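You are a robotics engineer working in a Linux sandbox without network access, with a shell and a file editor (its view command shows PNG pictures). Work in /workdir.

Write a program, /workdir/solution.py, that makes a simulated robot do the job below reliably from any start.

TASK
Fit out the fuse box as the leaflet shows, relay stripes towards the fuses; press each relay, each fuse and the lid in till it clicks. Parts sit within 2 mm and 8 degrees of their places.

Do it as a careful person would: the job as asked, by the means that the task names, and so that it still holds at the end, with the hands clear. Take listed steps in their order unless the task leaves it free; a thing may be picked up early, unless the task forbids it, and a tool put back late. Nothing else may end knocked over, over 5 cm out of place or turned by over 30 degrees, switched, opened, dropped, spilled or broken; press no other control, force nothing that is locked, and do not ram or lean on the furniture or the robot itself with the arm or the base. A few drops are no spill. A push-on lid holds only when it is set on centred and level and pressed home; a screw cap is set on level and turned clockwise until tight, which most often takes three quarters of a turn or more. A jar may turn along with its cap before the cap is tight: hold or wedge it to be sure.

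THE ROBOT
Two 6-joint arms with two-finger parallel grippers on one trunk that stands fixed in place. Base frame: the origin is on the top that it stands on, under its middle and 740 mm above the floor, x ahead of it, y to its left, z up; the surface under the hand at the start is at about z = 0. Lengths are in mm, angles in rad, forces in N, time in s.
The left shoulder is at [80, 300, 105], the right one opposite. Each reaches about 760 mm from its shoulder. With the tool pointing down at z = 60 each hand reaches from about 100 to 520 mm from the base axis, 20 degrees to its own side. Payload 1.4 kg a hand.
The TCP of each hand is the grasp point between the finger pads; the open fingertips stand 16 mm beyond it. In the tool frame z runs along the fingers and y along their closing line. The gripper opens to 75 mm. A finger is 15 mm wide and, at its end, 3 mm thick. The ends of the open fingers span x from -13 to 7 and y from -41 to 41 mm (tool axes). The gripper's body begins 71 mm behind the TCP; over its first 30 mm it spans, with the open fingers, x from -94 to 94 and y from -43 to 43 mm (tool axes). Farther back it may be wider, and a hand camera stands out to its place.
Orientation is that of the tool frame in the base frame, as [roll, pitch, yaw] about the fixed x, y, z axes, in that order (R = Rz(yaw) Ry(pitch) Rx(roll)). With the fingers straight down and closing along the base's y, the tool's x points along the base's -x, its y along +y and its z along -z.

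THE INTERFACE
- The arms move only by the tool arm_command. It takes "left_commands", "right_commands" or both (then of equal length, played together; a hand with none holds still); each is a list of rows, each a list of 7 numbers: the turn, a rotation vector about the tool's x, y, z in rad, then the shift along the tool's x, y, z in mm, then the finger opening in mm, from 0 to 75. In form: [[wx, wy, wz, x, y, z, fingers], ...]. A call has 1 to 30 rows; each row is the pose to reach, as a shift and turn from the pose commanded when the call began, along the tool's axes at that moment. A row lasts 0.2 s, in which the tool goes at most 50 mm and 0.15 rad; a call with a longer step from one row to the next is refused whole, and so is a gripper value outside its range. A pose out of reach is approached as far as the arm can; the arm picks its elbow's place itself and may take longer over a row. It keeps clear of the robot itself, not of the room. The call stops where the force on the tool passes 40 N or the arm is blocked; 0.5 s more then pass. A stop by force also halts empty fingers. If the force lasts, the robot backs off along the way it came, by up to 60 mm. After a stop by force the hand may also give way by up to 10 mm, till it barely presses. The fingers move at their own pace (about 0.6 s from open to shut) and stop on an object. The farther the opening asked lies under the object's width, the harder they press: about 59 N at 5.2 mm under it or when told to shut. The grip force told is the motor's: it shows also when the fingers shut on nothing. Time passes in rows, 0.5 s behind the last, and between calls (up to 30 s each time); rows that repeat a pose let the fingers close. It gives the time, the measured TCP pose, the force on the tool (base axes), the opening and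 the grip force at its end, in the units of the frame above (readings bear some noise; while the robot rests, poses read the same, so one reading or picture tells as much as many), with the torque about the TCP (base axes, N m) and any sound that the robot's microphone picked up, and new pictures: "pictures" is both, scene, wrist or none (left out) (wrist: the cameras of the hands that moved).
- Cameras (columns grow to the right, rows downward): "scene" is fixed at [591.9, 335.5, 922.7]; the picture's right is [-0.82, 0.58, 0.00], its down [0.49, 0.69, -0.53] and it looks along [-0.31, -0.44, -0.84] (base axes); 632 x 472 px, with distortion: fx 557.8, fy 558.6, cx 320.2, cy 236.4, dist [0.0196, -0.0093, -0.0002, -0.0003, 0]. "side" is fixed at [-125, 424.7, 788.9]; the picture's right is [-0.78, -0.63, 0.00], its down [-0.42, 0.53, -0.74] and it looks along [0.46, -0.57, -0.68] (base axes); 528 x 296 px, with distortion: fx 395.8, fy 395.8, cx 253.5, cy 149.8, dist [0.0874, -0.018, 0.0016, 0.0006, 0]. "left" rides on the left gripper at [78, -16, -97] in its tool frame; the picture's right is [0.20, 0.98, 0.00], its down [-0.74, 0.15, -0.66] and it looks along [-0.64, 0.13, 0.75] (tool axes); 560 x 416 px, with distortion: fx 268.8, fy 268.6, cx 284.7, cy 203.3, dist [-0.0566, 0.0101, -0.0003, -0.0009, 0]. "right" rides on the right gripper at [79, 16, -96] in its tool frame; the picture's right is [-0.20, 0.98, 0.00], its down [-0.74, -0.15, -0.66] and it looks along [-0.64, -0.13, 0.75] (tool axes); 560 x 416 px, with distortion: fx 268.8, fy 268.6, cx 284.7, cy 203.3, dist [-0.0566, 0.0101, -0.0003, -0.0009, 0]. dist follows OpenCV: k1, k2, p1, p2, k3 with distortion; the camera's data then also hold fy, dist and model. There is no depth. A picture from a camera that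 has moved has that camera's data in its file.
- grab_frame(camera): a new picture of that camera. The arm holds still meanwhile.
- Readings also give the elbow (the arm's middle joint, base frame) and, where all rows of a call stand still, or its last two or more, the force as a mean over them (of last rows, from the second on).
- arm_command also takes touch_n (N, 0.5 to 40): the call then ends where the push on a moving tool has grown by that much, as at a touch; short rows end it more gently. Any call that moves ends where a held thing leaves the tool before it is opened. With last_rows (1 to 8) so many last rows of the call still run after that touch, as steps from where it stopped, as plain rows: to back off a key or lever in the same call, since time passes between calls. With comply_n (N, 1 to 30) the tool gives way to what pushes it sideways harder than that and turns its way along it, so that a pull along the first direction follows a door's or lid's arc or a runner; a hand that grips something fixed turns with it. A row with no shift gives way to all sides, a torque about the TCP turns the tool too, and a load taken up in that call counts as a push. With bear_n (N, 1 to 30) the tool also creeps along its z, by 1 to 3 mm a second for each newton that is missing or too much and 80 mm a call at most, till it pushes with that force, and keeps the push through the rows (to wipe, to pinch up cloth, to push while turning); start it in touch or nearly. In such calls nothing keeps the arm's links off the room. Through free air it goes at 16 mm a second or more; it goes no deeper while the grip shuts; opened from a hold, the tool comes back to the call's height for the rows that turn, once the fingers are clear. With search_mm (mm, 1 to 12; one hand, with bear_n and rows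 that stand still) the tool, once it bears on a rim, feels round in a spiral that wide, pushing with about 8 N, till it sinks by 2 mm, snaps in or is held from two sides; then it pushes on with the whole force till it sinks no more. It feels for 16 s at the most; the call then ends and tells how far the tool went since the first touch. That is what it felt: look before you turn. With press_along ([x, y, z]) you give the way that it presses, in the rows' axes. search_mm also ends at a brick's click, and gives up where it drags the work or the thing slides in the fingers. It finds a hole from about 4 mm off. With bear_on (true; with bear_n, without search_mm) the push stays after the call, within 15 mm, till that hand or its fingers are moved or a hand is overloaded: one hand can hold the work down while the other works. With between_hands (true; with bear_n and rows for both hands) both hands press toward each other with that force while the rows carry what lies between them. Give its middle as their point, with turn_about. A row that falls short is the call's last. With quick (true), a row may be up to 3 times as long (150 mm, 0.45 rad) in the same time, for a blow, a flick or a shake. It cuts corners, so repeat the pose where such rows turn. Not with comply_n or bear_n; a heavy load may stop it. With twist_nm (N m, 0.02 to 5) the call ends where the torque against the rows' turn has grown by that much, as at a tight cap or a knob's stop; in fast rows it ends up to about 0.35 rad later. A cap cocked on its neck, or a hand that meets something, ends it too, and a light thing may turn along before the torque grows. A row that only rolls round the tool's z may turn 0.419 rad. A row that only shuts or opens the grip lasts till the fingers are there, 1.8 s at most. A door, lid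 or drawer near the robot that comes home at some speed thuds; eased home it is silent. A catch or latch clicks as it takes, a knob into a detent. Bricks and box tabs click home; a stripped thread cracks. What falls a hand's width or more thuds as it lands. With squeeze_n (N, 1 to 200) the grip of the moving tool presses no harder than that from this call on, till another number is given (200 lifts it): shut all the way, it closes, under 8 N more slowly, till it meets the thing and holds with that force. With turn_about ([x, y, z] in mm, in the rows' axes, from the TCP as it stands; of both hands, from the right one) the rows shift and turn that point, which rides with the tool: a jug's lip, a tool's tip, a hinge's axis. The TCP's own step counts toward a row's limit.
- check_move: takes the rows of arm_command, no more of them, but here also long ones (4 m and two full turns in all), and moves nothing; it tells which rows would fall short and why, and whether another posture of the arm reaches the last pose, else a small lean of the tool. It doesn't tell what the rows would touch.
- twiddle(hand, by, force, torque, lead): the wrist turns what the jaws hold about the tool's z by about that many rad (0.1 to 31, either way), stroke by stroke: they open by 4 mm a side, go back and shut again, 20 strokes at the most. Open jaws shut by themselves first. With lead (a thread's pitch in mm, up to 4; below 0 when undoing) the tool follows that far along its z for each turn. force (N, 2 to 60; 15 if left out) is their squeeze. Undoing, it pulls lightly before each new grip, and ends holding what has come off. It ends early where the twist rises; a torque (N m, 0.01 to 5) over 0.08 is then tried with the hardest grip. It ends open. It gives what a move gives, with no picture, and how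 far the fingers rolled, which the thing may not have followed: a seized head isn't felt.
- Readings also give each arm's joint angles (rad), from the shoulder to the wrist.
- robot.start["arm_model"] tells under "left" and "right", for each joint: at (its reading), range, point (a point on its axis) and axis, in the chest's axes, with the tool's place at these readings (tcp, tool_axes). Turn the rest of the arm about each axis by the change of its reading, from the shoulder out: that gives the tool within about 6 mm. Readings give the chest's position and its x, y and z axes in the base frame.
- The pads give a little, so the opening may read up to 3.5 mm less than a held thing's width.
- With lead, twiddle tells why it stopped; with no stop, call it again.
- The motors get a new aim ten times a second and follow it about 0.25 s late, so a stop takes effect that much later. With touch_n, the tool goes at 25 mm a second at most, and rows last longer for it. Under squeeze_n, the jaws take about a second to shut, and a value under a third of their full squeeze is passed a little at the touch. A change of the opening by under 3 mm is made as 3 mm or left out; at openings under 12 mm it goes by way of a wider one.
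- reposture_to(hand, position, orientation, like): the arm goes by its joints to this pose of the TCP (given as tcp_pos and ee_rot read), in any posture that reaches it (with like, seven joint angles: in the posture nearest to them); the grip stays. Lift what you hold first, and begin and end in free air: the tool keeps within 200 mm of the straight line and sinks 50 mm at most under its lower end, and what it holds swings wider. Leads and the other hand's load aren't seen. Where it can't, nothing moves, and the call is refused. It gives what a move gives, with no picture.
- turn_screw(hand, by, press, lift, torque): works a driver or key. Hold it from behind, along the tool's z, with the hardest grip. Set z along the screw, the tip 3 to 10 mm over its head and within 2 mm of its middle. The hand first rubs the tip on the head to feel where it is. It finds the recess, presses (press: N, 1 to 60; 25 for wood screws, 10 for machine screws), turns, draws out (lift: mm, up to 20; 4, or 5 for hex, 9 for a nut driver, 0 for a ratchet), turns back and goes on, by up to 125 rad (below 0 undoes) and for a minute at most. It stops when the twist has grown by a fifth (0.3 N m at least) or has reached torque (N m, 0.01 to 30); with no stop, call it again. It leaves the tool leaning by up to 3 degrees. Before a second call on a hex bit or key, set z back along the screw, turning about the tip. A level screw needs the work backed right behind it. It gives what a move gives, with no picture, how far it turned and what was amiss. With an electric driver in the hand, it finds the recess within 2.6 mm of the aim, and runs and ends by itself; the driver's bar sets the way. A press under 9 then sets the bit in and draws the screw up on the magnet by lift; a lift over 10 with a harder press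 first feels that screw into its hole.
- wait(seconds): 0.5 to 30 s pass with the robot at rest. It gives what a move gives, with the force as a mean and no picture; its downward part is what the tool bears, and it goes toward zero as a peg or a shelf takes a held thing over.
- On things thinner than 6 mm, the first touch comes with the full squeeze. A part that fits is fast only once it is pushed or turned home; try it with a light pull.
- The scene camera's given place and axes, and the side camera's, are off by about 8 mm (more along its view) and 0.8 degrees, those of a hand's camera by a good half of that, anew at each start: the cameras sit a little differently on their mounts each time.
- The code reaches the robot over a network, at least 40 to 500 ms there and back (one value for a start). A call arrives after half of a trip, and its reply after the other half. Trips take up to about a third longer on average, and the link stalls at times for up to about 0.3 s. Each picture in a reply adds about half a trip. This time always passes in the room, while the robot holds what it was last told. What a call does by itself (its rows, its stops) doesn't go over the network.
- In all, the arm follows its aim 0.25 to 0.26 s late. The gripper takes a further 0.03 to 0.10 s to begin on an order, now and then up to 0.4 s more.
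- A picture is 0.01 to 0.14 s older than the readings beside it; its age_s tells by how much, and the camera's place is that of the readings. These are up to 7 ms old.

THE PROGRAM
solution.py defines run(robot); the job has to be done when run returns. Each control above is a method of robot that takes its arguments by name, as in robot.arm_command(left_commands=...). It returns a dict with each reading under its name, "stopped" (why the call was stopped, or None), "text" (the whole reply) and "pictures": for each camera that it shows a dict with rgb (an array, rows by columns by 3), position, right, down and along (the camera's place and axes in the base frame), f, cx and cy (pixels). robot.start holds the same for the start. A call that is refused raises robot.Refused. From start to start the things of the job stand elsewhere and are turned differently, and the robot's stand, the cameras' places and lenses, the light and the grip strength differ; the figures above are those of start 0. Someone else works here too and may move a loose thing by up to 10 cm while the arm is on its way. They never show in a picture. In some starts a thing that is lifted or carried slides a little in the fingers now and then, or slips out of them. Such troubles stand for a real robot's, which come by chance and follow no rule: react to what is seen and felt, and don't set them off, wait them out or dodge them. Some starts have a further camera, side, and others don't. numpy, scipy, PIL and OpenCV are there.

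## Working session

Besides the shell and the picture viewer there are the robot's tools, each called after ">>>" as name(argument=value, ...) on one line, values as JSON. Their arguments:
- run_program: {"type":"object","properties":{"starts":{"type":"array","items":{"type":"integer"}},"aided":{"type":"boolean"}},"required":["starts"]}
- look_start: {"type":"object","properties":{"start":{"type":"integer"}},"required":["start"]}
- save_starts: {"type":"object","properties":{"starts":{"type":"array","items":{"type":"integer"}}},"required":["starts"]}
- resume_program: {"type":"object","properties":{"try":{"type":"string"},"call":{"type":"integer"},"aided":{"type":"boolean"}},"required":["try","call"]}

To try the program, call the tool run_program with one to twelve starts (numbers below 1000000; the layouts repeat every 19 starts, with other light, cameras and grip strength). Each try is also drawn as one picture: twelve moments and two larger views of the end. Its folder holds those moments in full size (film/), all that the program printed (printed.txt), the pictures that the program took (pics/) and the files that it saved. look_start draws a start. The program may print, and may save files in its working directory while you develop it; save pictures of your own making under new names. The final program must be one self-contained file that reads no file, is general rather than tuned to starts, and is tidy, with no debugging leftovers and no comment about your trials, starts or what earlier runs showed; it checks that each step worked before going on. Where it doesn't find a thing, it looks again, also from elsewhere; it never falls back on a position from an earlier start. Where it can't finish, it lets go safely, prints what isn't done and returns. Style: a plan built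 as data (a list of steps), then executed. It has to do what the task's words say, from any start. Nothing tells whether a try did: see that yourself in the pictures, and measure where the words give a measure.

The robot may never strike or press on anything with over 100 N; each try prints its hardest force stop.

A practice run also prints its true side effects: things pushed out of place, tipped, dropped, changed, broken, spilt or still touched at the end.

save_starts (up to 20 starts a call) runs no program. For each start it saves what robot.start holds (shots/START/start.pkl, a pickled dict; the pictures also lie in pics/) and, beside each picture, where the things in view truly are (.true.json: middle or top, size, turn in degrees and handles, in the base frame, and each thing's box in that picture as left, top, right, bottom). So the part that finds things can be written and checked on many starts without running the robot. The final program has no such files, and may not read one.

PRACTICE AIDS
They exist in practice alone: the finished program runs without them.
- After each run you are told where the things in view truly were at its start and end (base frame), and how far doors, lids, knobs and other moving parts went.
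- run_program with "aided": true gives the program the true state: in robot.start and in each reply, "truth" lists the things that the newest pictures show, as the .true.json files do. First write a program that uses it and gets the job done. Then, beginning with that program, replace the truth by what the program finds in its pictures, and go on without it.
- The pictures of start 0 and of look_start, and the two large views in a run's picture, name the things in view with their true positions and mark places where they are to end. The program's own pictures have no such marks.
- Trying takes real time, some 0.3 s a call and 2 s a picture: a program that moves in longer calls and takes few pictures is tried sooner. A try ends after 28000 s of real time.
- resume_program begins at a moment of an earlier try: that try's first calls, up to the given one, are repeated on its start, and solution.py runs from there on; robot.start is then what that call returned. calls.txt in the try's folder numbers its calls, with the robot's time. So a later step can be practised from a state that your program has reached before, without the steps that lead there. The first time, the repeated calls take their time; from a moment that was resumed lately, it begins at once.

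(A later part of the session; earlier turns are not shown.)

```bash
                near = np.array([chart.x[cell], chart.y[cell], heights[cell]])
                blobs[np.hypot(chart.x - near[0], chart.y - near[1]) < 20] = 0
                poses = ("flat", "sunk") if near[2] == HOLDER[2] else ("flat", "upright") if kind == "relay" else ("flat",)
                fits = [locate(picture, kind, colour, near, poses) for picture in best_views(pictures, near + [0, 0, 10])[:2]]
                if fits:
                    yield Thing(colour, max(fits, key=lambda each: each[1])[0], np.mean([share for _, share in fits]))


'''+s[j:]
s=s.replace('''        total, weight = 0, np.full''','''        total, weight = 0 * np.atleast_3d(measure(np.zeros(self.x.shape + (3,), np.float32))), np.full''')
open(p,'w').write(s)

p='src/f_rig.py'; s=open(p).read()
s=s.replace('''    def picture(self, arm):''','''    def rise(self, arm, height):
        """Goes straight up, also where the command lies deeper than the tool."""
        top = arm.tool[2, 3] + height
        for _ in range(4):
            lack = top - arm.tool[2, 3]
            if lack < 6:
                break
            start = arm.links(self.aimed(arm))[-1]
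            steps = [step for step in np.arange(lack + 3, 5, -8) if arm.slack(shift(z=step) @ start) > 0]
            if not steps:
                break
            stop = self.line(arm, shift(z=steps[0]) @ start, 14)
            if stop and arm.load is not None:
                raise Trouble(f"stopped while lifting: {stop}")
        if arm.aim is None:
            self.anchor(arm)

    def picture(self, arm):''')
s=s.replace("def face(self, arm, target, distances, margin=25, steepness=3.0):","def face(self, arm, target, distances, margin=25, unlike=()):")
s=s.replace('''isn't far to go."""''','''isn't far to go, nor like the given postures."""''')
s=s.replace('''        way = np.linalg.norm((arm.joints(frames) - arm.q) * [1, 1, 1, 0.6, 0.6, 0.3], axis=1)
        self.travel(arm, frames[np.argmax(steepness * steep - 0.3 * way)], margin - 5)
''','''        q = arm.joints(frames)
        scores = 3 * steep - 0.3 * np.linalg.norm((q - arm.q) * [1, 1, 1, 0.6, 0.6, 0.3], axis=1)
        if len(unlike):
            scores += 3 * np.linalg.norm((q[:, None] - unlike) * [1.5, 1.5, 1.5, 1, 1.3, 0.5], axis=-1).min(1)
        self.travel(arm, frames[scores.argmax()], margin - 5)
''')
open(p,'w').write(s)
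E
cat > src/i_bench.py <<'E'


# ------------------------------------------------------- knowing the table

PARK = np.array([-0.5, -0.25, 1.25, 1.35, 1.57, 0])
LOOKS = {"right": [(310, -110), (330, -430), (490, -150), (120, -90)],
         "left": [(330, 110), (120, 110), (280, 350), (510, 300), (510, 90)]}
ROOM = np.eye(4)
FIXED = [block(ROOM, [-250, -25, 0], [25, 25, 900]), block(ROOM, [-48, -48, 0], [48, 48, 70]),  # the mast
         block(ROOM, [24, -401, 0], [96, -199, 5]), block(ROOM, [24, 199, 0], [96, 401, 5]),  # the arms' plates
         block(ROOM, [-200, 410, 0], [110, 900, 200])]  # beside the left arm, out of its sight
UNSEEN = [block(ROOM, [170, -800, 0], [800, 800, 72]), block(ROOM, [0, -200, 0], [800, 200, 52])]


def within(T, x, y, low, high):
    """Which places lie in a rectangle that is given in the frame T."""
    local = place(inv(T), np.stack([x, y, 0 * x], -1))[..., :2]
    return ((local > low) & (local < high)).all(-1)


class Bench(Rig):
    """The robot and what it knows of the things on its table."""

    def __init__(self, robot):
        super().__init__(robot)
        self.boxes, self.views = [], []  # the places that the box has had, and all views of its print
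        self.holder = self.leaflet = self.lid = None
        self.parts = []  # the loose ones
        self.seated = []  # with their frames on the box
        self.surveyed = False

    @property
    def box(self):
        return self.boxes[-1]

    def blocks(self, without=()):
        edge = 520 if self.holder is None else max(self.holder[1, 3] + 340, 450)
        blocks = FIXED + [block(ROOM, [-200, edge, 0], [900, 1200, 160]), block(ROOM, [300, edge + 80, 0], [900, 1200, 300])]
        if not self.surveyed and "unknown" not in without:
            blocks += UNSEEN
        if self.leaflet is None:
            blocks.append(block(shift(465) @ turn(1, rad(20)), [0, -900, -50], [300, 900, 900]))
        else:
            blocks.append(block(self.leaflet @ turn(1, rad(20)), [-3, -216, -70], [200, 216, 286]))
        if self.holder is not None:
            blocks.append(block(self.holder, [-HOLDER[0], -HOLDER[1], 0], HOLDER))
        if self.boxes and "box" not in without:
            blocks += [block(self.box, [-x, -y, -BOX_HEIGHT], [x, y, z]) for x, y, z in ((135, 60, 0), (150, 68, -43))]
            blocks += [block(self.box, [-150, -15, -BOX_HEIGHT], [0, 15, -8])]
            blocks += [(self.box @ T, half) for part in self.seated for T, half in part.blocks()[:1 + (part.kind == "lid")]]
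        return blocks + [b for thing in self.parts + [self.lid] if thing is not None and thing not in without for b in thing.blocks()]

    def floor(self, x, y):
        """The height at which a loose part would rest; NaN where none is to be looked for."""
        heights = np.zeros_like(x)
        if self.holder is not None:
            heights[within(self.holder, x, y, -np.array(HOLDER[:2]), HOLDER[:2])] = HOLDER[2]
        heights[within(self.box, x, y, [-158, -68], [150, 68])] = np.nan
        heights[within(self.box, x, y, [-130, -55], [130, 55])] = BOX_HEIGHT
        for part in self.seated:
            half = SHAPES[part.kind].half[:2] + 7
            heights[within(self.box @ part.T, x, y, -half, half)] = np.nan
        if self.leaflet is not None:
            heights[within(self.leaflet, x, y, [-8, -218], [400, 218])] = np.nan
        if self.lid is not None:
            heights[within(self.lid.T, x, y, [-66, -141], [66, 141])] = np.nan
        heights[(x < 104) & (abs(y) > 192) | (np.hypot(x, y) < 66)] = np.nan
        return heights

    def park(self, arm):
        if abs(arm.q - PARK).max() > 0.08:
            self.travel(arm, arm.links(PARK)[-1], 25)

    def usable(self, picture, box):
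        """Which points of the print neither the robot nor a part hides."""
        bodies = [(box @ T, half) for part in self.seated for T, half in part.blocks()[:1]]
        bodies += [(arm.tool @ T, half) for arm in self.arms if arm.load is not None
                   for T, half in arm.load.blocks()[:1 + (arm.load.kind != "lid")]]
        corners = np.stack(grid(*[[-1, 1]] * 3), -1)
        solids = [solid(place(inv(picture.pose) @ T, corners * (half + 0.6))) for T, half in bodies]
        return picture.sees(PRINT_POINTS, box) & ~shaded(place(inv(picture.pose) @ box, PRINT_POINTS), solids)

    def view_box(self, arm, picture, play):
        """Learns from a picture where the box is and how the arm errs; tells whether it showed the print."""
        count = 0
        if self.boxes:
            box, count, sharpness = seek_print(picture, self.box, self.usable(picture, self.box), play)
        if not count or count < max(0.6 * self.usable(picture, box).sum(), 60):
            box, count, sharpness = find_box(picture, functools.partial(self.usable, picture))
        if not count:
            return False
        if not self.boxes or np.linalg.norm(place(box, PRINT_POINTS) - place(self.box, PRINT_POINTS), axis=1).max() > play:
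            self.boxes.append(planar(*box[:2, 3], yaw_of(box), BOX_HEIGHT))
        self.views.append(dict(arm=arm.name, q=arm.q, lag=arm.lag, seen=inv(picture.pose) @ box,
                               place=len(self.boxes) - 1, weight=view_weight(arm.tool, box, sharpness)))
        self.boxes = calibrate(self.arms, self.boxes, self.views)
        return True

    def find_box(self, arm):
        """Looks for the box where it was, then all over the table."""
        places = [self.box[:2, 3]] * 2 if self.boxes else []
        postures = []
        for x, y in places + LOOKS["right"] + LOOKS["left"][:2] + [(230, -230), (400, -20)]:
            try:
                self.face(arm, (x, y, 30), (260, 300), 35, postures[:1] if len(places) and len(postures) == 1 else ())
            except Trouble:
                continue
            postures.append(arm.q)
            if self.view_box(arm, self.picture(arm), 8 if self.surveyed else 64):
                return
        raise Trouble("the box is not to be seen")

    def calibrate(self, arm):
        """Views the print of the box from postures that differ as much as they can; gives the pictures."""
        if not self.boxes:
            self.find_box(arm)
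        pictures, good = [], 0
        while good < 7:
            if len(pictures) == 12:
                raise Trouble("too few views of the box")
            self.face(arm, self.box[:3, 3], (200, 260), 45 if good < 2 else 35, [picture.q for picture in pictures])
            pictures.append(self.picture(arm))
            good += self.view_box(arm, pictures[-1], 64 if good < 3 else 24)
        return pictures

    def look_around(self, arm, again):
        """Pictures of the arm's side of the table; `again`, they are taken from other places."""
        pictures = []
        for x, y in LOOKS[arm.name] + np.random.default_rng(self.routes).uniform(-50, 50, (1, 2)) * again:
            try:
                self.face(arm, (x, y, 0), (300, 340), 35)
            except Trouble:
                continue
            pictures.append(self.picture(arm))
        return pictures

    def survey(self):
        """Calibrates both arms on the box and finds all things."""
        self.boxes, self.views, pictures = [], [], []
        for arm in self.arms:
            self.fit_camera(arm)
        for arm in (self.right, self.left):
            self.park(self.other(arm))
            pictures += self.calibrate(arm) + self.look_around(arm, False)
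        for picture in pictures:
            picture.pose = picture.arm.links(picture.q)[-1] @ picture.arm.mount
        arms = {arm.name: arm for arm in self.arms}
        misses = [gap(arms[view["arm"]].links(view["q"])[-1] @ arms[view["arm"]].mount @ view["seen"], self.boxes[view["place"]])[0]
                  for view in self.views]
        if np.sort(misses)[-2] > 4:
            raise Trouble("the views of the box disagree")
        self.take_stock(pictures)

    def fit_camera(self, arm):
        """Finds how the camera sits on the hand."""
        self.grip(arm, OPEN)
        fits = [fit_mount([self.picture(arm)], MOUNTS[arm.name], OPEN)]
        for x, y in LOOKS[arm.name]:
            if fits[-1][1] > 0.55:
                break
            self.park(self.other(arm))
            self.face(arm, (x, y, 0), (300, 340), 35)
            fits.append(fit_mount([self.picture(arm)], MOUNTS[arm.name], OPEN))
        arm.mount = max(fits, key=lambda fit: fit[1])[0]

    def look_again(self):
        """Finds all things anew, from other places than before."""
        self.surveyed, pictures = False, []
        for arm in (self.right, self.left):
            self.park(self.other(arm))
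            pictures += self.look_around(arm, True)
            if arm is self.right:
                self.surveyed = True
                self.find_box(arm)
                self.surveyed = False
        self.take_stock(pictures)

    def take_stock(self, pictures):
        """Finds the things in pictures of the whole table."""
        self.leaflet, self.holder, self.lid, self.parts = find_leaflet(pictures), find_holder(pictures), None, []
        if not any(part.kind == "lid" for part in self.seated):
            self.lid = find_lid(pictures, self.floor)
        wanted = self.wanted()
        for part in self.loose_parts(pictures, Chart(*TABLE, 2)):
            if wanted[part.colour] > 0 or part.fit > 0.55:
                wanted[part.colour] -= 1
                self.parts.append(part)
        self.surveyed = True

    def wanted(self):
        """How many parts of each colour aren't in the box yet."""
        return collections.Counter(FUSES + RELAYS) - collections.Counter(part.colour for part in self.seated)

    def loose_parts(self, pictures, chart):
        """The parts that the pictures show on a chart, the surest first."""
        kept = []
        for part in sorted(find_parts(pictures, chart, self.floor, list(self.wanted())), key=lambda each: -each.fit):
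            if part.T[2, 2] > 0.7 and abs(part.T[2, 3] - HOLDER[2]) < 5:
                slots = place(self.holder, [(x, y, HOLDER[2]) for x, y, _, _ in SLOTS[part.kind]])
                if np.linalg.norm(slots - part.T[:3, 3], axis=1).min() > 8:
                    continue
            if part.fit > 0.3 and all(np.linalg.norm(part.middle - other.middle) > 20 for other in kept):
                kept.append(part)
        return kept

    def inspect(self, part):
        """Looks closely at a part and its neighbours; gives the part as it is found, or None."""
        postures = []
        for arm in (self.left, self.left, self.right):
            try:
                self.park(self.other(arm))
                self.face(arm, part.middle, (170, 200, 240), 20, postures if arm is self.left else ())
            except Trouble:
                continue
            postures.append(arm.q)
            found = [new for new in self.loose_parts([self.picture(arm)], Chart(part.middle, 140, 2)) if new.fit > 0.45]
            self.parts = found + [old for old in self.parts if all(np.linalg.norm(new.middle - old.middle) > 20 for new in found)]
            alike = [new for new in found if new.colour == part.colour]
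            same = [new for new in alike if np.linalg.norm(new.middle - part.middle) < 20]
            if same:
                return same[0]
            if alike and len(postures) > 1:
                break
        self.parts = [old for old in self.parts if old is not part]
        return None

    def pick_out(self, colour):
        """A loose part of this colour that has just been seen from close by."""
        def ease(part):
            return max([grip.score + 3 * grip.ready for grip in choose_grips(self, part, self.arms)], default=-9) + 10 * min(part.fit, 0.6)

        for search in range(3):
            for _ in range(4):
                own = [part for part in self.parts if part.colour == colour]
                part = self.inspect(max(own, key=ease)) if own else None
                if part is not None:
                    return part
            if search < 2:
                self.look_again()
        raise Trouble(f"no {colour} {KINDS[colour]} is to be seen")
E
cat > src/j_job.py <<'E'


# ---------------------------------------------------------------- the work

PRESS = 25.0  # N, to click a thing home


def between_pads(thing, T):
    """The frame T of a thing on the tool, as the closing pads square and centre it."""
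    axis = abs(T[1, :3]).argmax()
    lean = np.cross(T[:3, axis] * np.sign(T[1, axis]), [0, 1, 0])
    middle = spot(T, SHAPES[thing.kind].middle)
    T = shift(*middle) @ frame([*lean, 0, 0, 0]) @ shift(*-middle) @ T
    return shift(y=-spot(T, [0, 0, (BODY[thing.kind][2] - PINS[thing.kind]) / 2 * (axis == 2)])[1]) @ T


class Job(Bench):
    """The steps of the plan and the moves that they are made of."""

    def holds(self, arm):
        """Whether the fingers are shut on something."""
        return arm.jaws == 0 and arm.opening > 4

    def shut(self, arm, thing, T, width):
        """Shuts the fingers on a thing whose frame in the room is T."""
        self.grip(arm, 0)
        if not -3.5 < arm.opening - width < 2:
            missed = arm.opening
            self.grip(arm, min(width + 12, OPEN))
            raise Trouble(f"the fingers shut to {missed:.0f} mm on the {thing.colour} {thing.kind}")
        arm.load = Thing(thing.colour, between_pads(thing, inv(arm.tool) @ T))

    def check_load(self, arm, picture=None):
        """Makes sure that the hand still holds its thing, and sees where it sits between the fingers."""
        if not self.holds(arm):
            raise Trouble(f"the {arm.load.colour} {arm.load.kind} has left the fingers")
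        picture = picture or self.picture(arm)
        for play in (3, 9):
            T, share = locate_held(picture, arm.load, arm.tool, play)
            if share > 0.55:
                break
        if share > 0.35:
            arm.load.T = T
        return share

    def follow(self, arm, thing):
        """Looks again at a thing that the hand hovers over."""
        picture = self.picture(arm)
        x, y, yaw = grid(*[np.arange(-7.5, 7.6, 1.25)] * 2, rad(np.arange(-6, 7, 3)))
        frames = planar(thing.middle[0] + x, thing.middle[1] + y, yaw) @ shift(*-thing.middle[:2]) @ thing.T
        scores = outline_scores(picture, thing.kind, thing.colour, frames) - 0.004 * np.hypot(x, y)
        T, share = fit_resting(picture, thing.kind, thing.colour, frames[scores.argmax()])
        if share < 0.4:
            raise Trouble(f"the {thing.colour} {thing.kind} is no longer where it was")
        thing.T = T

    def pick(self, thing, grip):
        """Takes a resting thing and lifts it."""
        arm = grip.arm
        self.park(self.other(arm))
        self.grip(arm, grip.opening)
        self.travel(arm, shift(z=48) @ thing.T @ grip.frame)
        self.follow(arm, thing)
        tips = lowest(thing.T @ grip.frame, hand_balls(grip.opening))
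        top = thing.middle[2] + (abs(thing.T[2, :3]) * SHAPES[thing.kind].half).sum()
        over = shift(z=max(top + 6, 26) - tips)
        self.line(arm, over @ thing.T @ grip.frame)
        if grip.score < 4:
            self.follow(arm, thing)
            self.line(arm, over @ thing.T @ grip.frame)
        goal = thing.T @ grip.frame
        trim = self.settle(arm, over @ goal, 0.8) * [1, 1, 0]
        stop = self.line(arm, shift(*trim) @ shift(z=-2) @ goal, 7)
        if stop or arm.tool[2, 3] > goal[2, 3] + 4.5:
            raise Trouble(f"the fingers met something above the {thing.colour} {thing.kind}")
        self.shut(arm, thing, thing.T, grip.width)
        self.parts = [part for part in self.parts if part is not thing]
        self.lid = None if thing is self.lid else self.lid
        self.rise(arm, 55)
        self.check_load(arm)

    def lay_down(self, arm):
        """Lays the part that the hand holds on a free place of the table."""
        self.park(self.other(arm))
        bed = choose_bed(self, arm)
        self.travel(arm, shift(z=45) @ bed)
        self.line(arm, bed, 9)
        part, T = arm.load, arm.tool @ arm.load.T
        self.grip(arm, min(arm.opening + 16, OPEN))
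        arm.load = None
        middle = spot(T, SHAPES[part.kind].middle)
        self.rise(arm, 50)
        self.parts.append(Thing(part.colour, planar(*middle[:2], math.atan2(-T[1, 2], -T[0, 2])) @ rests(part.kind)["flat"]))

    def fetch(self, colour):
        """Gets a part into the left hand, held so that the right hand can take it by its head."""
        for moves in range(5):
            part = self.pick_out(colour)
            grips = choose_grips(self, part, self.arms)
            ready = [grip for grip in grips if grip.ready]
            if ready and ready[0].score > min(2, grips[0].score - 2):
                return self.pick(part, ready[0])
            if not grips:
                part, grips = self.in_the_way(part)
            self.pick(part, grips[0])
            self.lay_down(grips[0].arm)
        raise Trouble(f"the {colour} {KINDS[colour]} doesn't come to lie handily")

    def in_the_way(self, part):
        """A neighbour that keeps the fingers from a part, and the grips on it."""
        for other in sorted(self.parts, key=lambda each: np.linalg.norm(each.middle - part.middle))[1:3]:
            if np.linalg.norm(other.middle - part.middle) < 70:
                other = self.inspect(other)
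                grips = choose_grips(self, other, self.arms) if other else []
                if grips:
                    return other, grips
        raise Trouble(f"the fingers can't get at the {part.colour} {part.kind}")

    def offer(self, socket):
        """Brings the hands together; gives the right one's grip and the part's frame as that hand sees it."""
        left, right = self.arms
        part = left.load
        for _ in range(4):
            closing = int(abs(part.T[1, 0]) > 0.7)
            grip = head_grip(right, part.kind, self.box @ socket, closing)
            self.grip(right, BODY[part.kind][closing] + 15)
            holds = [part.T] + [part.T @ turn(2, math.pi)] * (part.kind == "fuse")
            meetings = [(*choose_meeting(self, (inv(T), grip)), T) for T in holds]
            meeting, ease, part.T = max(meetings, key=lambda each: min(each[1], 0.3) - each[0][2, 3] / 1500)
            if ease < 0.12:
                raise Trouble("no place for the hands to meet")
            self.travel(left, meeting @ inv(part.T))
            self.check_load(left)
            self.travel(right, left.tool @ part.T @ grip @ shift(z=-55))
            self.line(right, left.tool @ part.T @ grip @ shift(z=-32))
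            picture = self.picture(right)
            T, share = locate_offered(picture, part, left.tool @ part.T)
            stripes = stripe_scores(picture, T) if part.kind == "relay" else np.array([1])
            if share > 0.35 and stripes[0] > 0.2:
                return grip, T
            self.line(right, right.tool @ shift(z=-25))
            if share < 0.35 or stripes.max() < 0.2:
                raise Trouble(f"the head of the {part.colour} {part.kind} is not where it should be")
            part.T = part.T @ turn(2, stripes.argmax() * math.pi / 2)
            self.park(right)
        raise Trouble("the relay's stripe can't be made out")

    def hand_over(self, socket):
        """Passes the part from the left hand to the right one."""
        left, right = self.arms
        part, width = left.load, left.opening
        grip, T = self.offer(socket)
        stop = self.line(right, T @ grip, 8)
        self.settle(right, T @ grip, 1.5, 1)
        if stop or gap(right.tool, T @ grip)[0] > 4 or not self.holds(left):
            raise Trouble("the right hand didn't get round the part")
        self.shut(right, part, T, BODY[part.kind][abs(grip[:3, 1]).argmax()])
        left.load = None
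        self.grip(left, width + 14)
        self.line(left, left.tool @ shift(z=-50))
        self.park(left)
        self.check_load(right)

    def sight(self, arm, socket):
        """The socket's frame as the hand's own camera sees it now, or None if the box isn't there."""
        picture = self.picture(arm)
        self.check_load(arm, picture)
        usable = self.usable(picture, self.box)
        box, count, _ = track_print(picture, self.box, usable, (5, 3, 1.5), np.r_[rad([0.4] * 3), [2] * 3])
        return box @ socket if count > max(30, 0.45 * usable.sum()) else None

    def hover(self, arm, socket):
        """Brings the thing over its socket; gives the socket's frame as seen from there."""
        for _ in range(3):
            high = self.box @ socket @ shift(z=STROKE[arm.load.kind] + 44)
            self.travel(arm, high @ inv(arm.load.T))
            seen = self.sight(arm, socket)
            if seen is not None:
                return seen
            self.find_box(arm)
        raise Trouble("the socket can't be made out")

    def insert(self, socket):
        """Feels the right hand's thing into its socket and presses it till it clicks."""
        arm, thing = self.right, self.right.load
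        seat = self.hover(arm, socket)

        def aim(x, y, z):
            return seat @ shift(x, y, STROKE[thing.kind] + z) @ inv(thing.T)

        def place_now():
            return (inv(seat) @ arm.tool @ thing.T)[:3, 3] - [0, 0, STROKE[thing.kind]]

        for attempt in range(4):
            self.line(arm, aim(0, 0, 7))
            seat = self.sight(arm, socket)
            if seat is None:
                raise Trouble("the box is no longer where it was")
            self.line(arm, aim(0, 0, 4))
            trim = seat[:3, :3].T @ self.settle(arm, aim(0, 0, 4), 0.6, 2)
            self.line(arm, aim(*trim[:2], -6), 4)
            top = place_now()[2]
            for path in SWEEPS:
                if place_now()[2] < min(top, 0) - 1.3:
                    break
                frames = np.array([aim(x + trim[0], y + trim[1], min(top, 0) - 3.5) for x, y in path])
                self.send(arm, arm.joints(frames))
                self.line(arm, aim(*trim[:2], -6), 4)
            if not self.holds(arm):
                raise Trouble(f"the {thing.colour} {thing.kind} has left the fingers")
            if self.press(arm):
                return
            self.rise(arm, 20)
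        raise Trouble(f"the {thing.colour} {thing.kind} doesn't go in")

    def press(self, arm):
        """Presses straight down; tells whether that gave a click."""
        down = (-arm.reading[2, :3]).tolist()
        for _ in range(2):
            before = arm.tool[2, 3]
            self.send(arm, np.array([self.aimed(arm)] * 8), bear_n=PRESS, press_along=down)
            if "snap" in str(self.reply.get("heard")):
                return True
            if arm.tool[2, 3] > before - 2:
                break
        return False

    def let_go(self, arm, socket):
        """Leaves the hand's thing in its socket."""
        self.line(arm, shift(z=5) @ arm.tool)
        self.grip(arm, arm.opening + 10)
        self.seated.append(Thing(arm.load.colour, socket))
        arm.load = None
        self.rise(arm, 45)

    def fit(self, colour, number):
        """Puts a relay or a fuse into the socket with this number."""
        socket = SOCKETS[KINDS[colour]][number - 1]
        if any(part.T is socket for part in self.seated):
            return
        self.fetch(colour)
        self.hand_over(socket)
        self.insert(socket)
        self.let_go(self.right, socket)

    def close(self):
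        """Presses the lid onto the box."""
        arm = self.right
        self.park(self.left)
        self.grip(arm, OPEN)
        self.find_box(arm)
        if self.lid is None:
            self.look_again()
        if self.lid is None:
            raise Trouble("the lid is not to be seen")
        self.face(arm, self.lid.middle, (190, 220), 20)
        T, share = locate(self.picture(arm), "lid", "black", self.lid.T[:3, 3], ["sunk"], 12)
        if share < 0.4:
            self.lid = None
            raise Trouble("the lid is no longer where it was")
        self.lid.T = T
        grip, socket = lid_grip(self, self.lid)
        self.pick(self.lid, grip)
        self.insert(socket)
        self.let_go(arm, socket)

    def withdraw(self):
        """Takes the hands out of the way."""
        for arm in self.arms:
            self.park(arm)

    def recover(self):
        """After trouble: gets the hands free and empty."""
        for arm in self.arms:
            if not self.holds(arm):
                arm.load = None
        for arm in (self.right, self.left):
            if self.room_at(arm)(arm.q) < 15:
                near = self.room_at(arm, alone=True)(arm.q) > 15
                if near:
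                    self.line(arm, arm.tool @ shift(z=-45))
                else:
                    self.rise(arm, 45)
        for arm in self.arms:
            if arm.load is not None and arm.load.kind != "lid":
                self.lay_down(arm)


def sweep(xs, reach):
    """Offsets that go to and fro along y at each of these x."""
    return [(x, y * (-1) ** k) for k, x in enumerate(xs) for y in np.linspace(-reach, reach, 6)]


SWEEPS = [sweep([0, 0.8, -0.8], 2.2), sweep([-1.6, 0, 1.6], 3), sweep([2.4, 0.8, -0.8, -2.4], 3.5)]

PLAN = ([("find the things", Job.survey, ())]
        + [(f"relay {k}, {colour}", Job.fit, (colour, k)) for k, colour in enumerate(RELAYS, 1)]
        + [(f"fuse {k}, {colour}", Job.fit, (colour, k)) for k, colour in enumerate(FUSES, 1)]
        + [("lid", Job.close, ()), ("hands clear", Job.withdraw, ())])


def attempt(job, name, step, arguments):
    """Does a step, trying again after trouble; tells whether it got done."""
    for tries in range(6):
        try:
            if tries:
                job.recover()
            step(job, *arguments)
            return True
        except Trouble as trouble:
            print(f"{name}: {trouble}")
    return False


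def run(robot):
    job = Job(robot)
    for done, (name, step, arguments) in enumerate(PLAN):
        if not attempt(job, name, step, arguments):
            attempt(job, "letting go", Job.withdraw, ())
            print("Not done:", "; ".join(name for name, _, _ in PLAN[done:-1]))
            return
    print("All relays, all fuses and the lid have clicked home.")
E
dev/build.sh
```

```text
(no output)
```

```bash
cd /workdir; ls; wc -l src/*.py; cat dev/build.sh; cat src/a_geo.py src/b_facts.py
```

```text
dev
dump.py
mont.py
pics
runs
shots
solution.py
src
start0
t.py
t2.py
t2b.py
t3.py
t4.py
v
  143 src/a_geo.py
   29 src/b_facts.py
  270 src/c_sight.py
  187 src/c_thing.py
  122 src/d_arm.py
  142 src/e_room.py
  179 src/f_rig.py
  153 src/g_scene.py
  128 src/h_plan.py
  240 src/i_bench.py
  322 src/j_job.py
 1915 total
#!/bin/bash
cd /workdir; cat src/[a-z]_*.py > dev/lib.py; python3 -m pyflakes dev/lib.py 2>/dev/null; python3 -c "import sys; sys.path.insert(0,'dev'); import lib"
"""Fits out the fuse and relay box as its leaflet shows.

Both arms first calibrate themselves on the print of the box. Each part is then
laid flat, taken from above by the left hand, passed to the right hand, which
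holds it from its head, and pressed into its socket. The lid goes on last.
Lengths are in mm, angles in rad unless a name says otherwise.
"""
import collections
import copy
import functools
import itertools
import math

import cv2
import numpy as np
from scipy.optimize import least_squares
from scipy.sparse.csgraph import dijkstra
from scipy.spatial import ConvexHull
from scipy.spatial.transform import Rotation

rad = np.radians


# ------------------------------------------------------------------ frames

def turn(axis, angle):
    """Rotation(s) about the x (0), y (1) or z (2) axis, as 4x4 frames."""
    angle = np.asarray(angle, float)
    T = np.tile(np.eye(4), angle.shape + (1, 1))
    i, j = (axis + 1) % 3, (axis + 2) % 3
    T[..., i, i] = T[..., j, j] = np.cos(angle)
    T[..., j, i] = np.sin(angle)
    T[..., i, j] = -T[..., j, i]
    return T


def shift(x=0.0, y=0.0, z=0.0):
    x, y, z = np.broadcast_arrays(x, y, z)
    T = np.tile(np.eye(4), x.shape + (1, 1))
    T[..., 0, 3], T[..., 1, 3], T[..., 2, 3] = x, y, z
    return T


def planar(x, y, yaw, z=0.0):
    return shift(x, y, z) @ turn(2, yaw)


def frame(six):
    """Frame from a rotation vector and a shift."""
    T = shift(*six[3:6])
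    T[:3, :3] = cv2.Rodrigues(np.array(six[:3], float))[0]
    return T


def six(T):
    return np.r_[Rotation.from_matrix(T[:3, :3]).as_rotvec(), T[:3, 3]]


def inv(T):
    return np.linalg.inv(T)


def place(T, points):
    """Points (n, 3) as seen from outside the frame(s) T."""
    return np.asarray(points, float) @ np.swapaxes(T[..., :3, :3], -1, -2) + T[..., None, :3, 3]


def spot(T, point):
    return T[..., :3, :3] @ np.asarray(point, float) + T[..., :3, 3]


def yaw_of(T):
    return math.atan2(T[1, 0], T[0, 0])


def gap(A, B):
    """Distance and angle between two frames."""
    d = six(inv(A) @ B)
    return np.linalg.norm(d[3:]), np.linalg.norm(d[:3])


def blend(A, B, count):
    """Frames on the straight way from A (left out) to B."""
    w = six(inv(A) @ B)[:3]
    out = []
    for t in np.arange(1, count + 1) / count:
        T = A @ frame(np.r_[w * t, 0, 0, 0])
        T[:3, 3] = A[:3, 3] + t * (B[:3, 3] - A[:3, 3])
        out.append(T)
    return np.array(out)


def grid(*axes):
    """All combinations of the given values, one array for each axis."""
    return [a.ravel() for a in np.meshgrid(*axes, indexing="ij")]


DOWN = turn(1, math.pi)  # tool pointing down, closing along y


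# -------------------------------------------------------------- kinematics

UPPER, FORE, FORE_BEND, WRIST, HAND, CRANK = 264.0, 252.24, 0.2402, 74.0, 166.3, 44.0
JOINT_LOW = np.array([-2.583, -1.535, 0.5, -1.535, 0.035, -2.059])
JOINT_HIGH = np.array([3.019, 2.059, 3.0, 1.535, 3.106, 2.059])


def chain(side, q):
    """Shoulder, elbow, both wrist joints and the tool; side is -1 (left) or 1."""
    q = np.moveaxis(np.asarray(q, float), -1, 0)
    shoulder = planar(60, -300 * side, side * q[0], 105) @ shift(20)
    elbow = shoulder @ turn(1, q[1]) @ shift(z=UPPER)
    pitch = elbow @ turn(1, q[2] - FORE_BEND) @ shift(z=FORE)
    swing = pitch @ turn(1, q[3] + FORE_BEND - math.pi) @ shift(z=-WRIST)
    tool = swing @ turn(0, side * (math.pi / 2 - q[4])) @ turn(2, -side * q[5]) @ DOWN @ shift(CRANK, 0, HAND)
    return shoulder, elbow, pitch, swing, tool


def forward(side, q):
    return chain(side, q)[-1]


def inverse(side, T):
    """Joint angles for the tool frame(s) T, NaN out of reach."""
    w = spot(T, [-CRANK, 0, -HAND]) - [60, -300 * side, 105]
    azimuth = np.arctan2(w[..., 1], w[..., 0])
    M = turn(2, -azimuth) @ T @ DOWN
    swing = -np.arcsin(np.clip(M[..., 1, 2], -1, 1))
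    pitch = np.arctan2(M[..., 0, 2], M[..., 2, 2]) + math.pi
    roll = np.arctan2(M[..., 1, 0], M[..., 1, 1])
    r = np.hypot(w[..., 0], w[..., 1]) - 20 - WRIST * np.sin(pitch)
    z = w[..., 2] - WRIST * np.cos(pitch)
    c = (r * r + z * z - UPPER ** 2 - FORE ** 2) / (2 * UPPER * FORE)
    bend = np.arccos(np.where(abs(c) <= 1, c, np.nan))
    shoulder = np.arctan2(r, z) - np.arctan2(FORE * np.sin(bend), UPPER + FORE * c)
    elbow = bend + FORE_BEND
    return np.stack([side * azimuth, shoulder, elbow, pitch - shoulder - elbow,
                     math.pi / 2 - side * swing, -side * roll], -1)


def slack(q):
    """How far joint angles are from their nearest limit."""
    return np.nan_to_num(np.minimum(q - JOINT_LOW, JOINT_HIGH - q).min(-1), nan=-9.0)


# ------------------------------------------------------ the job and its things

FUSES = ("red", "yellow", "green", "blue", "yellow", "orange", "green", "red")  # from the red tab
RELAYS = ("grey", "white", "grey", "teal")
KINDS = {**dict.fromkeys(FUSES, "fuse"), **dict.fromkeys(RELAYS, "relay"), "black": "lid"}  # by colour

# The box's frame lies in the middle of its top, x away from the red tab, y towards the relays.
BOX_HEIGHT = 50.0
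SOCKETS = {"fuse": [shift((i - 3.5) * 31, -27) for i in range(8)],
           "relay": [shift((i - 1.5) * 62, 30) for i in range(4)],
           "lid": [planar(0, 0, math.pi / 2, 38)]}
OUTLINE = {"fuse": (5.95, 16.25), "relay": (15.7, 15.8)}  # half sizes of the printed frames

# A thing's frame lies under its body, z towards its head, a relay's stripe at -y; when it is
# seated, that is its socket's frame. The lid's body is its handle, which is black.
BODY = {"fuse": (8.6, 29.0, 22.0), "relay": (28.0, 28.0, 26.0), "lid": (14.0, 80.0, 14.0)}
PINS = {"fuse": 12.0, "relay": 11.0, "lid": 48.0}  # how far the thing reaches below its body
STROKE = {"fuse": 12.0, "relay": 11.0, "lid": 10.0}  # from the first touch to the seat
LID_TOP = 57.0  # while it waits on its board

HOLDER = (122.5, 95.0, 20.0)  # half sizes and height of the board that holds parts
SLOTS = {"fuse": [(x, y, 13, 1.8) for x in (-92, -29.3) for y in (-67.5, -22.5, 22.5, 67.5)],
         "relay": [(x, y, 11, 10.3) for x in (32, 92) for y in (-31.7, 31.7)]}


class Trouble(Exception):
    """A step did not go as it should."""
```

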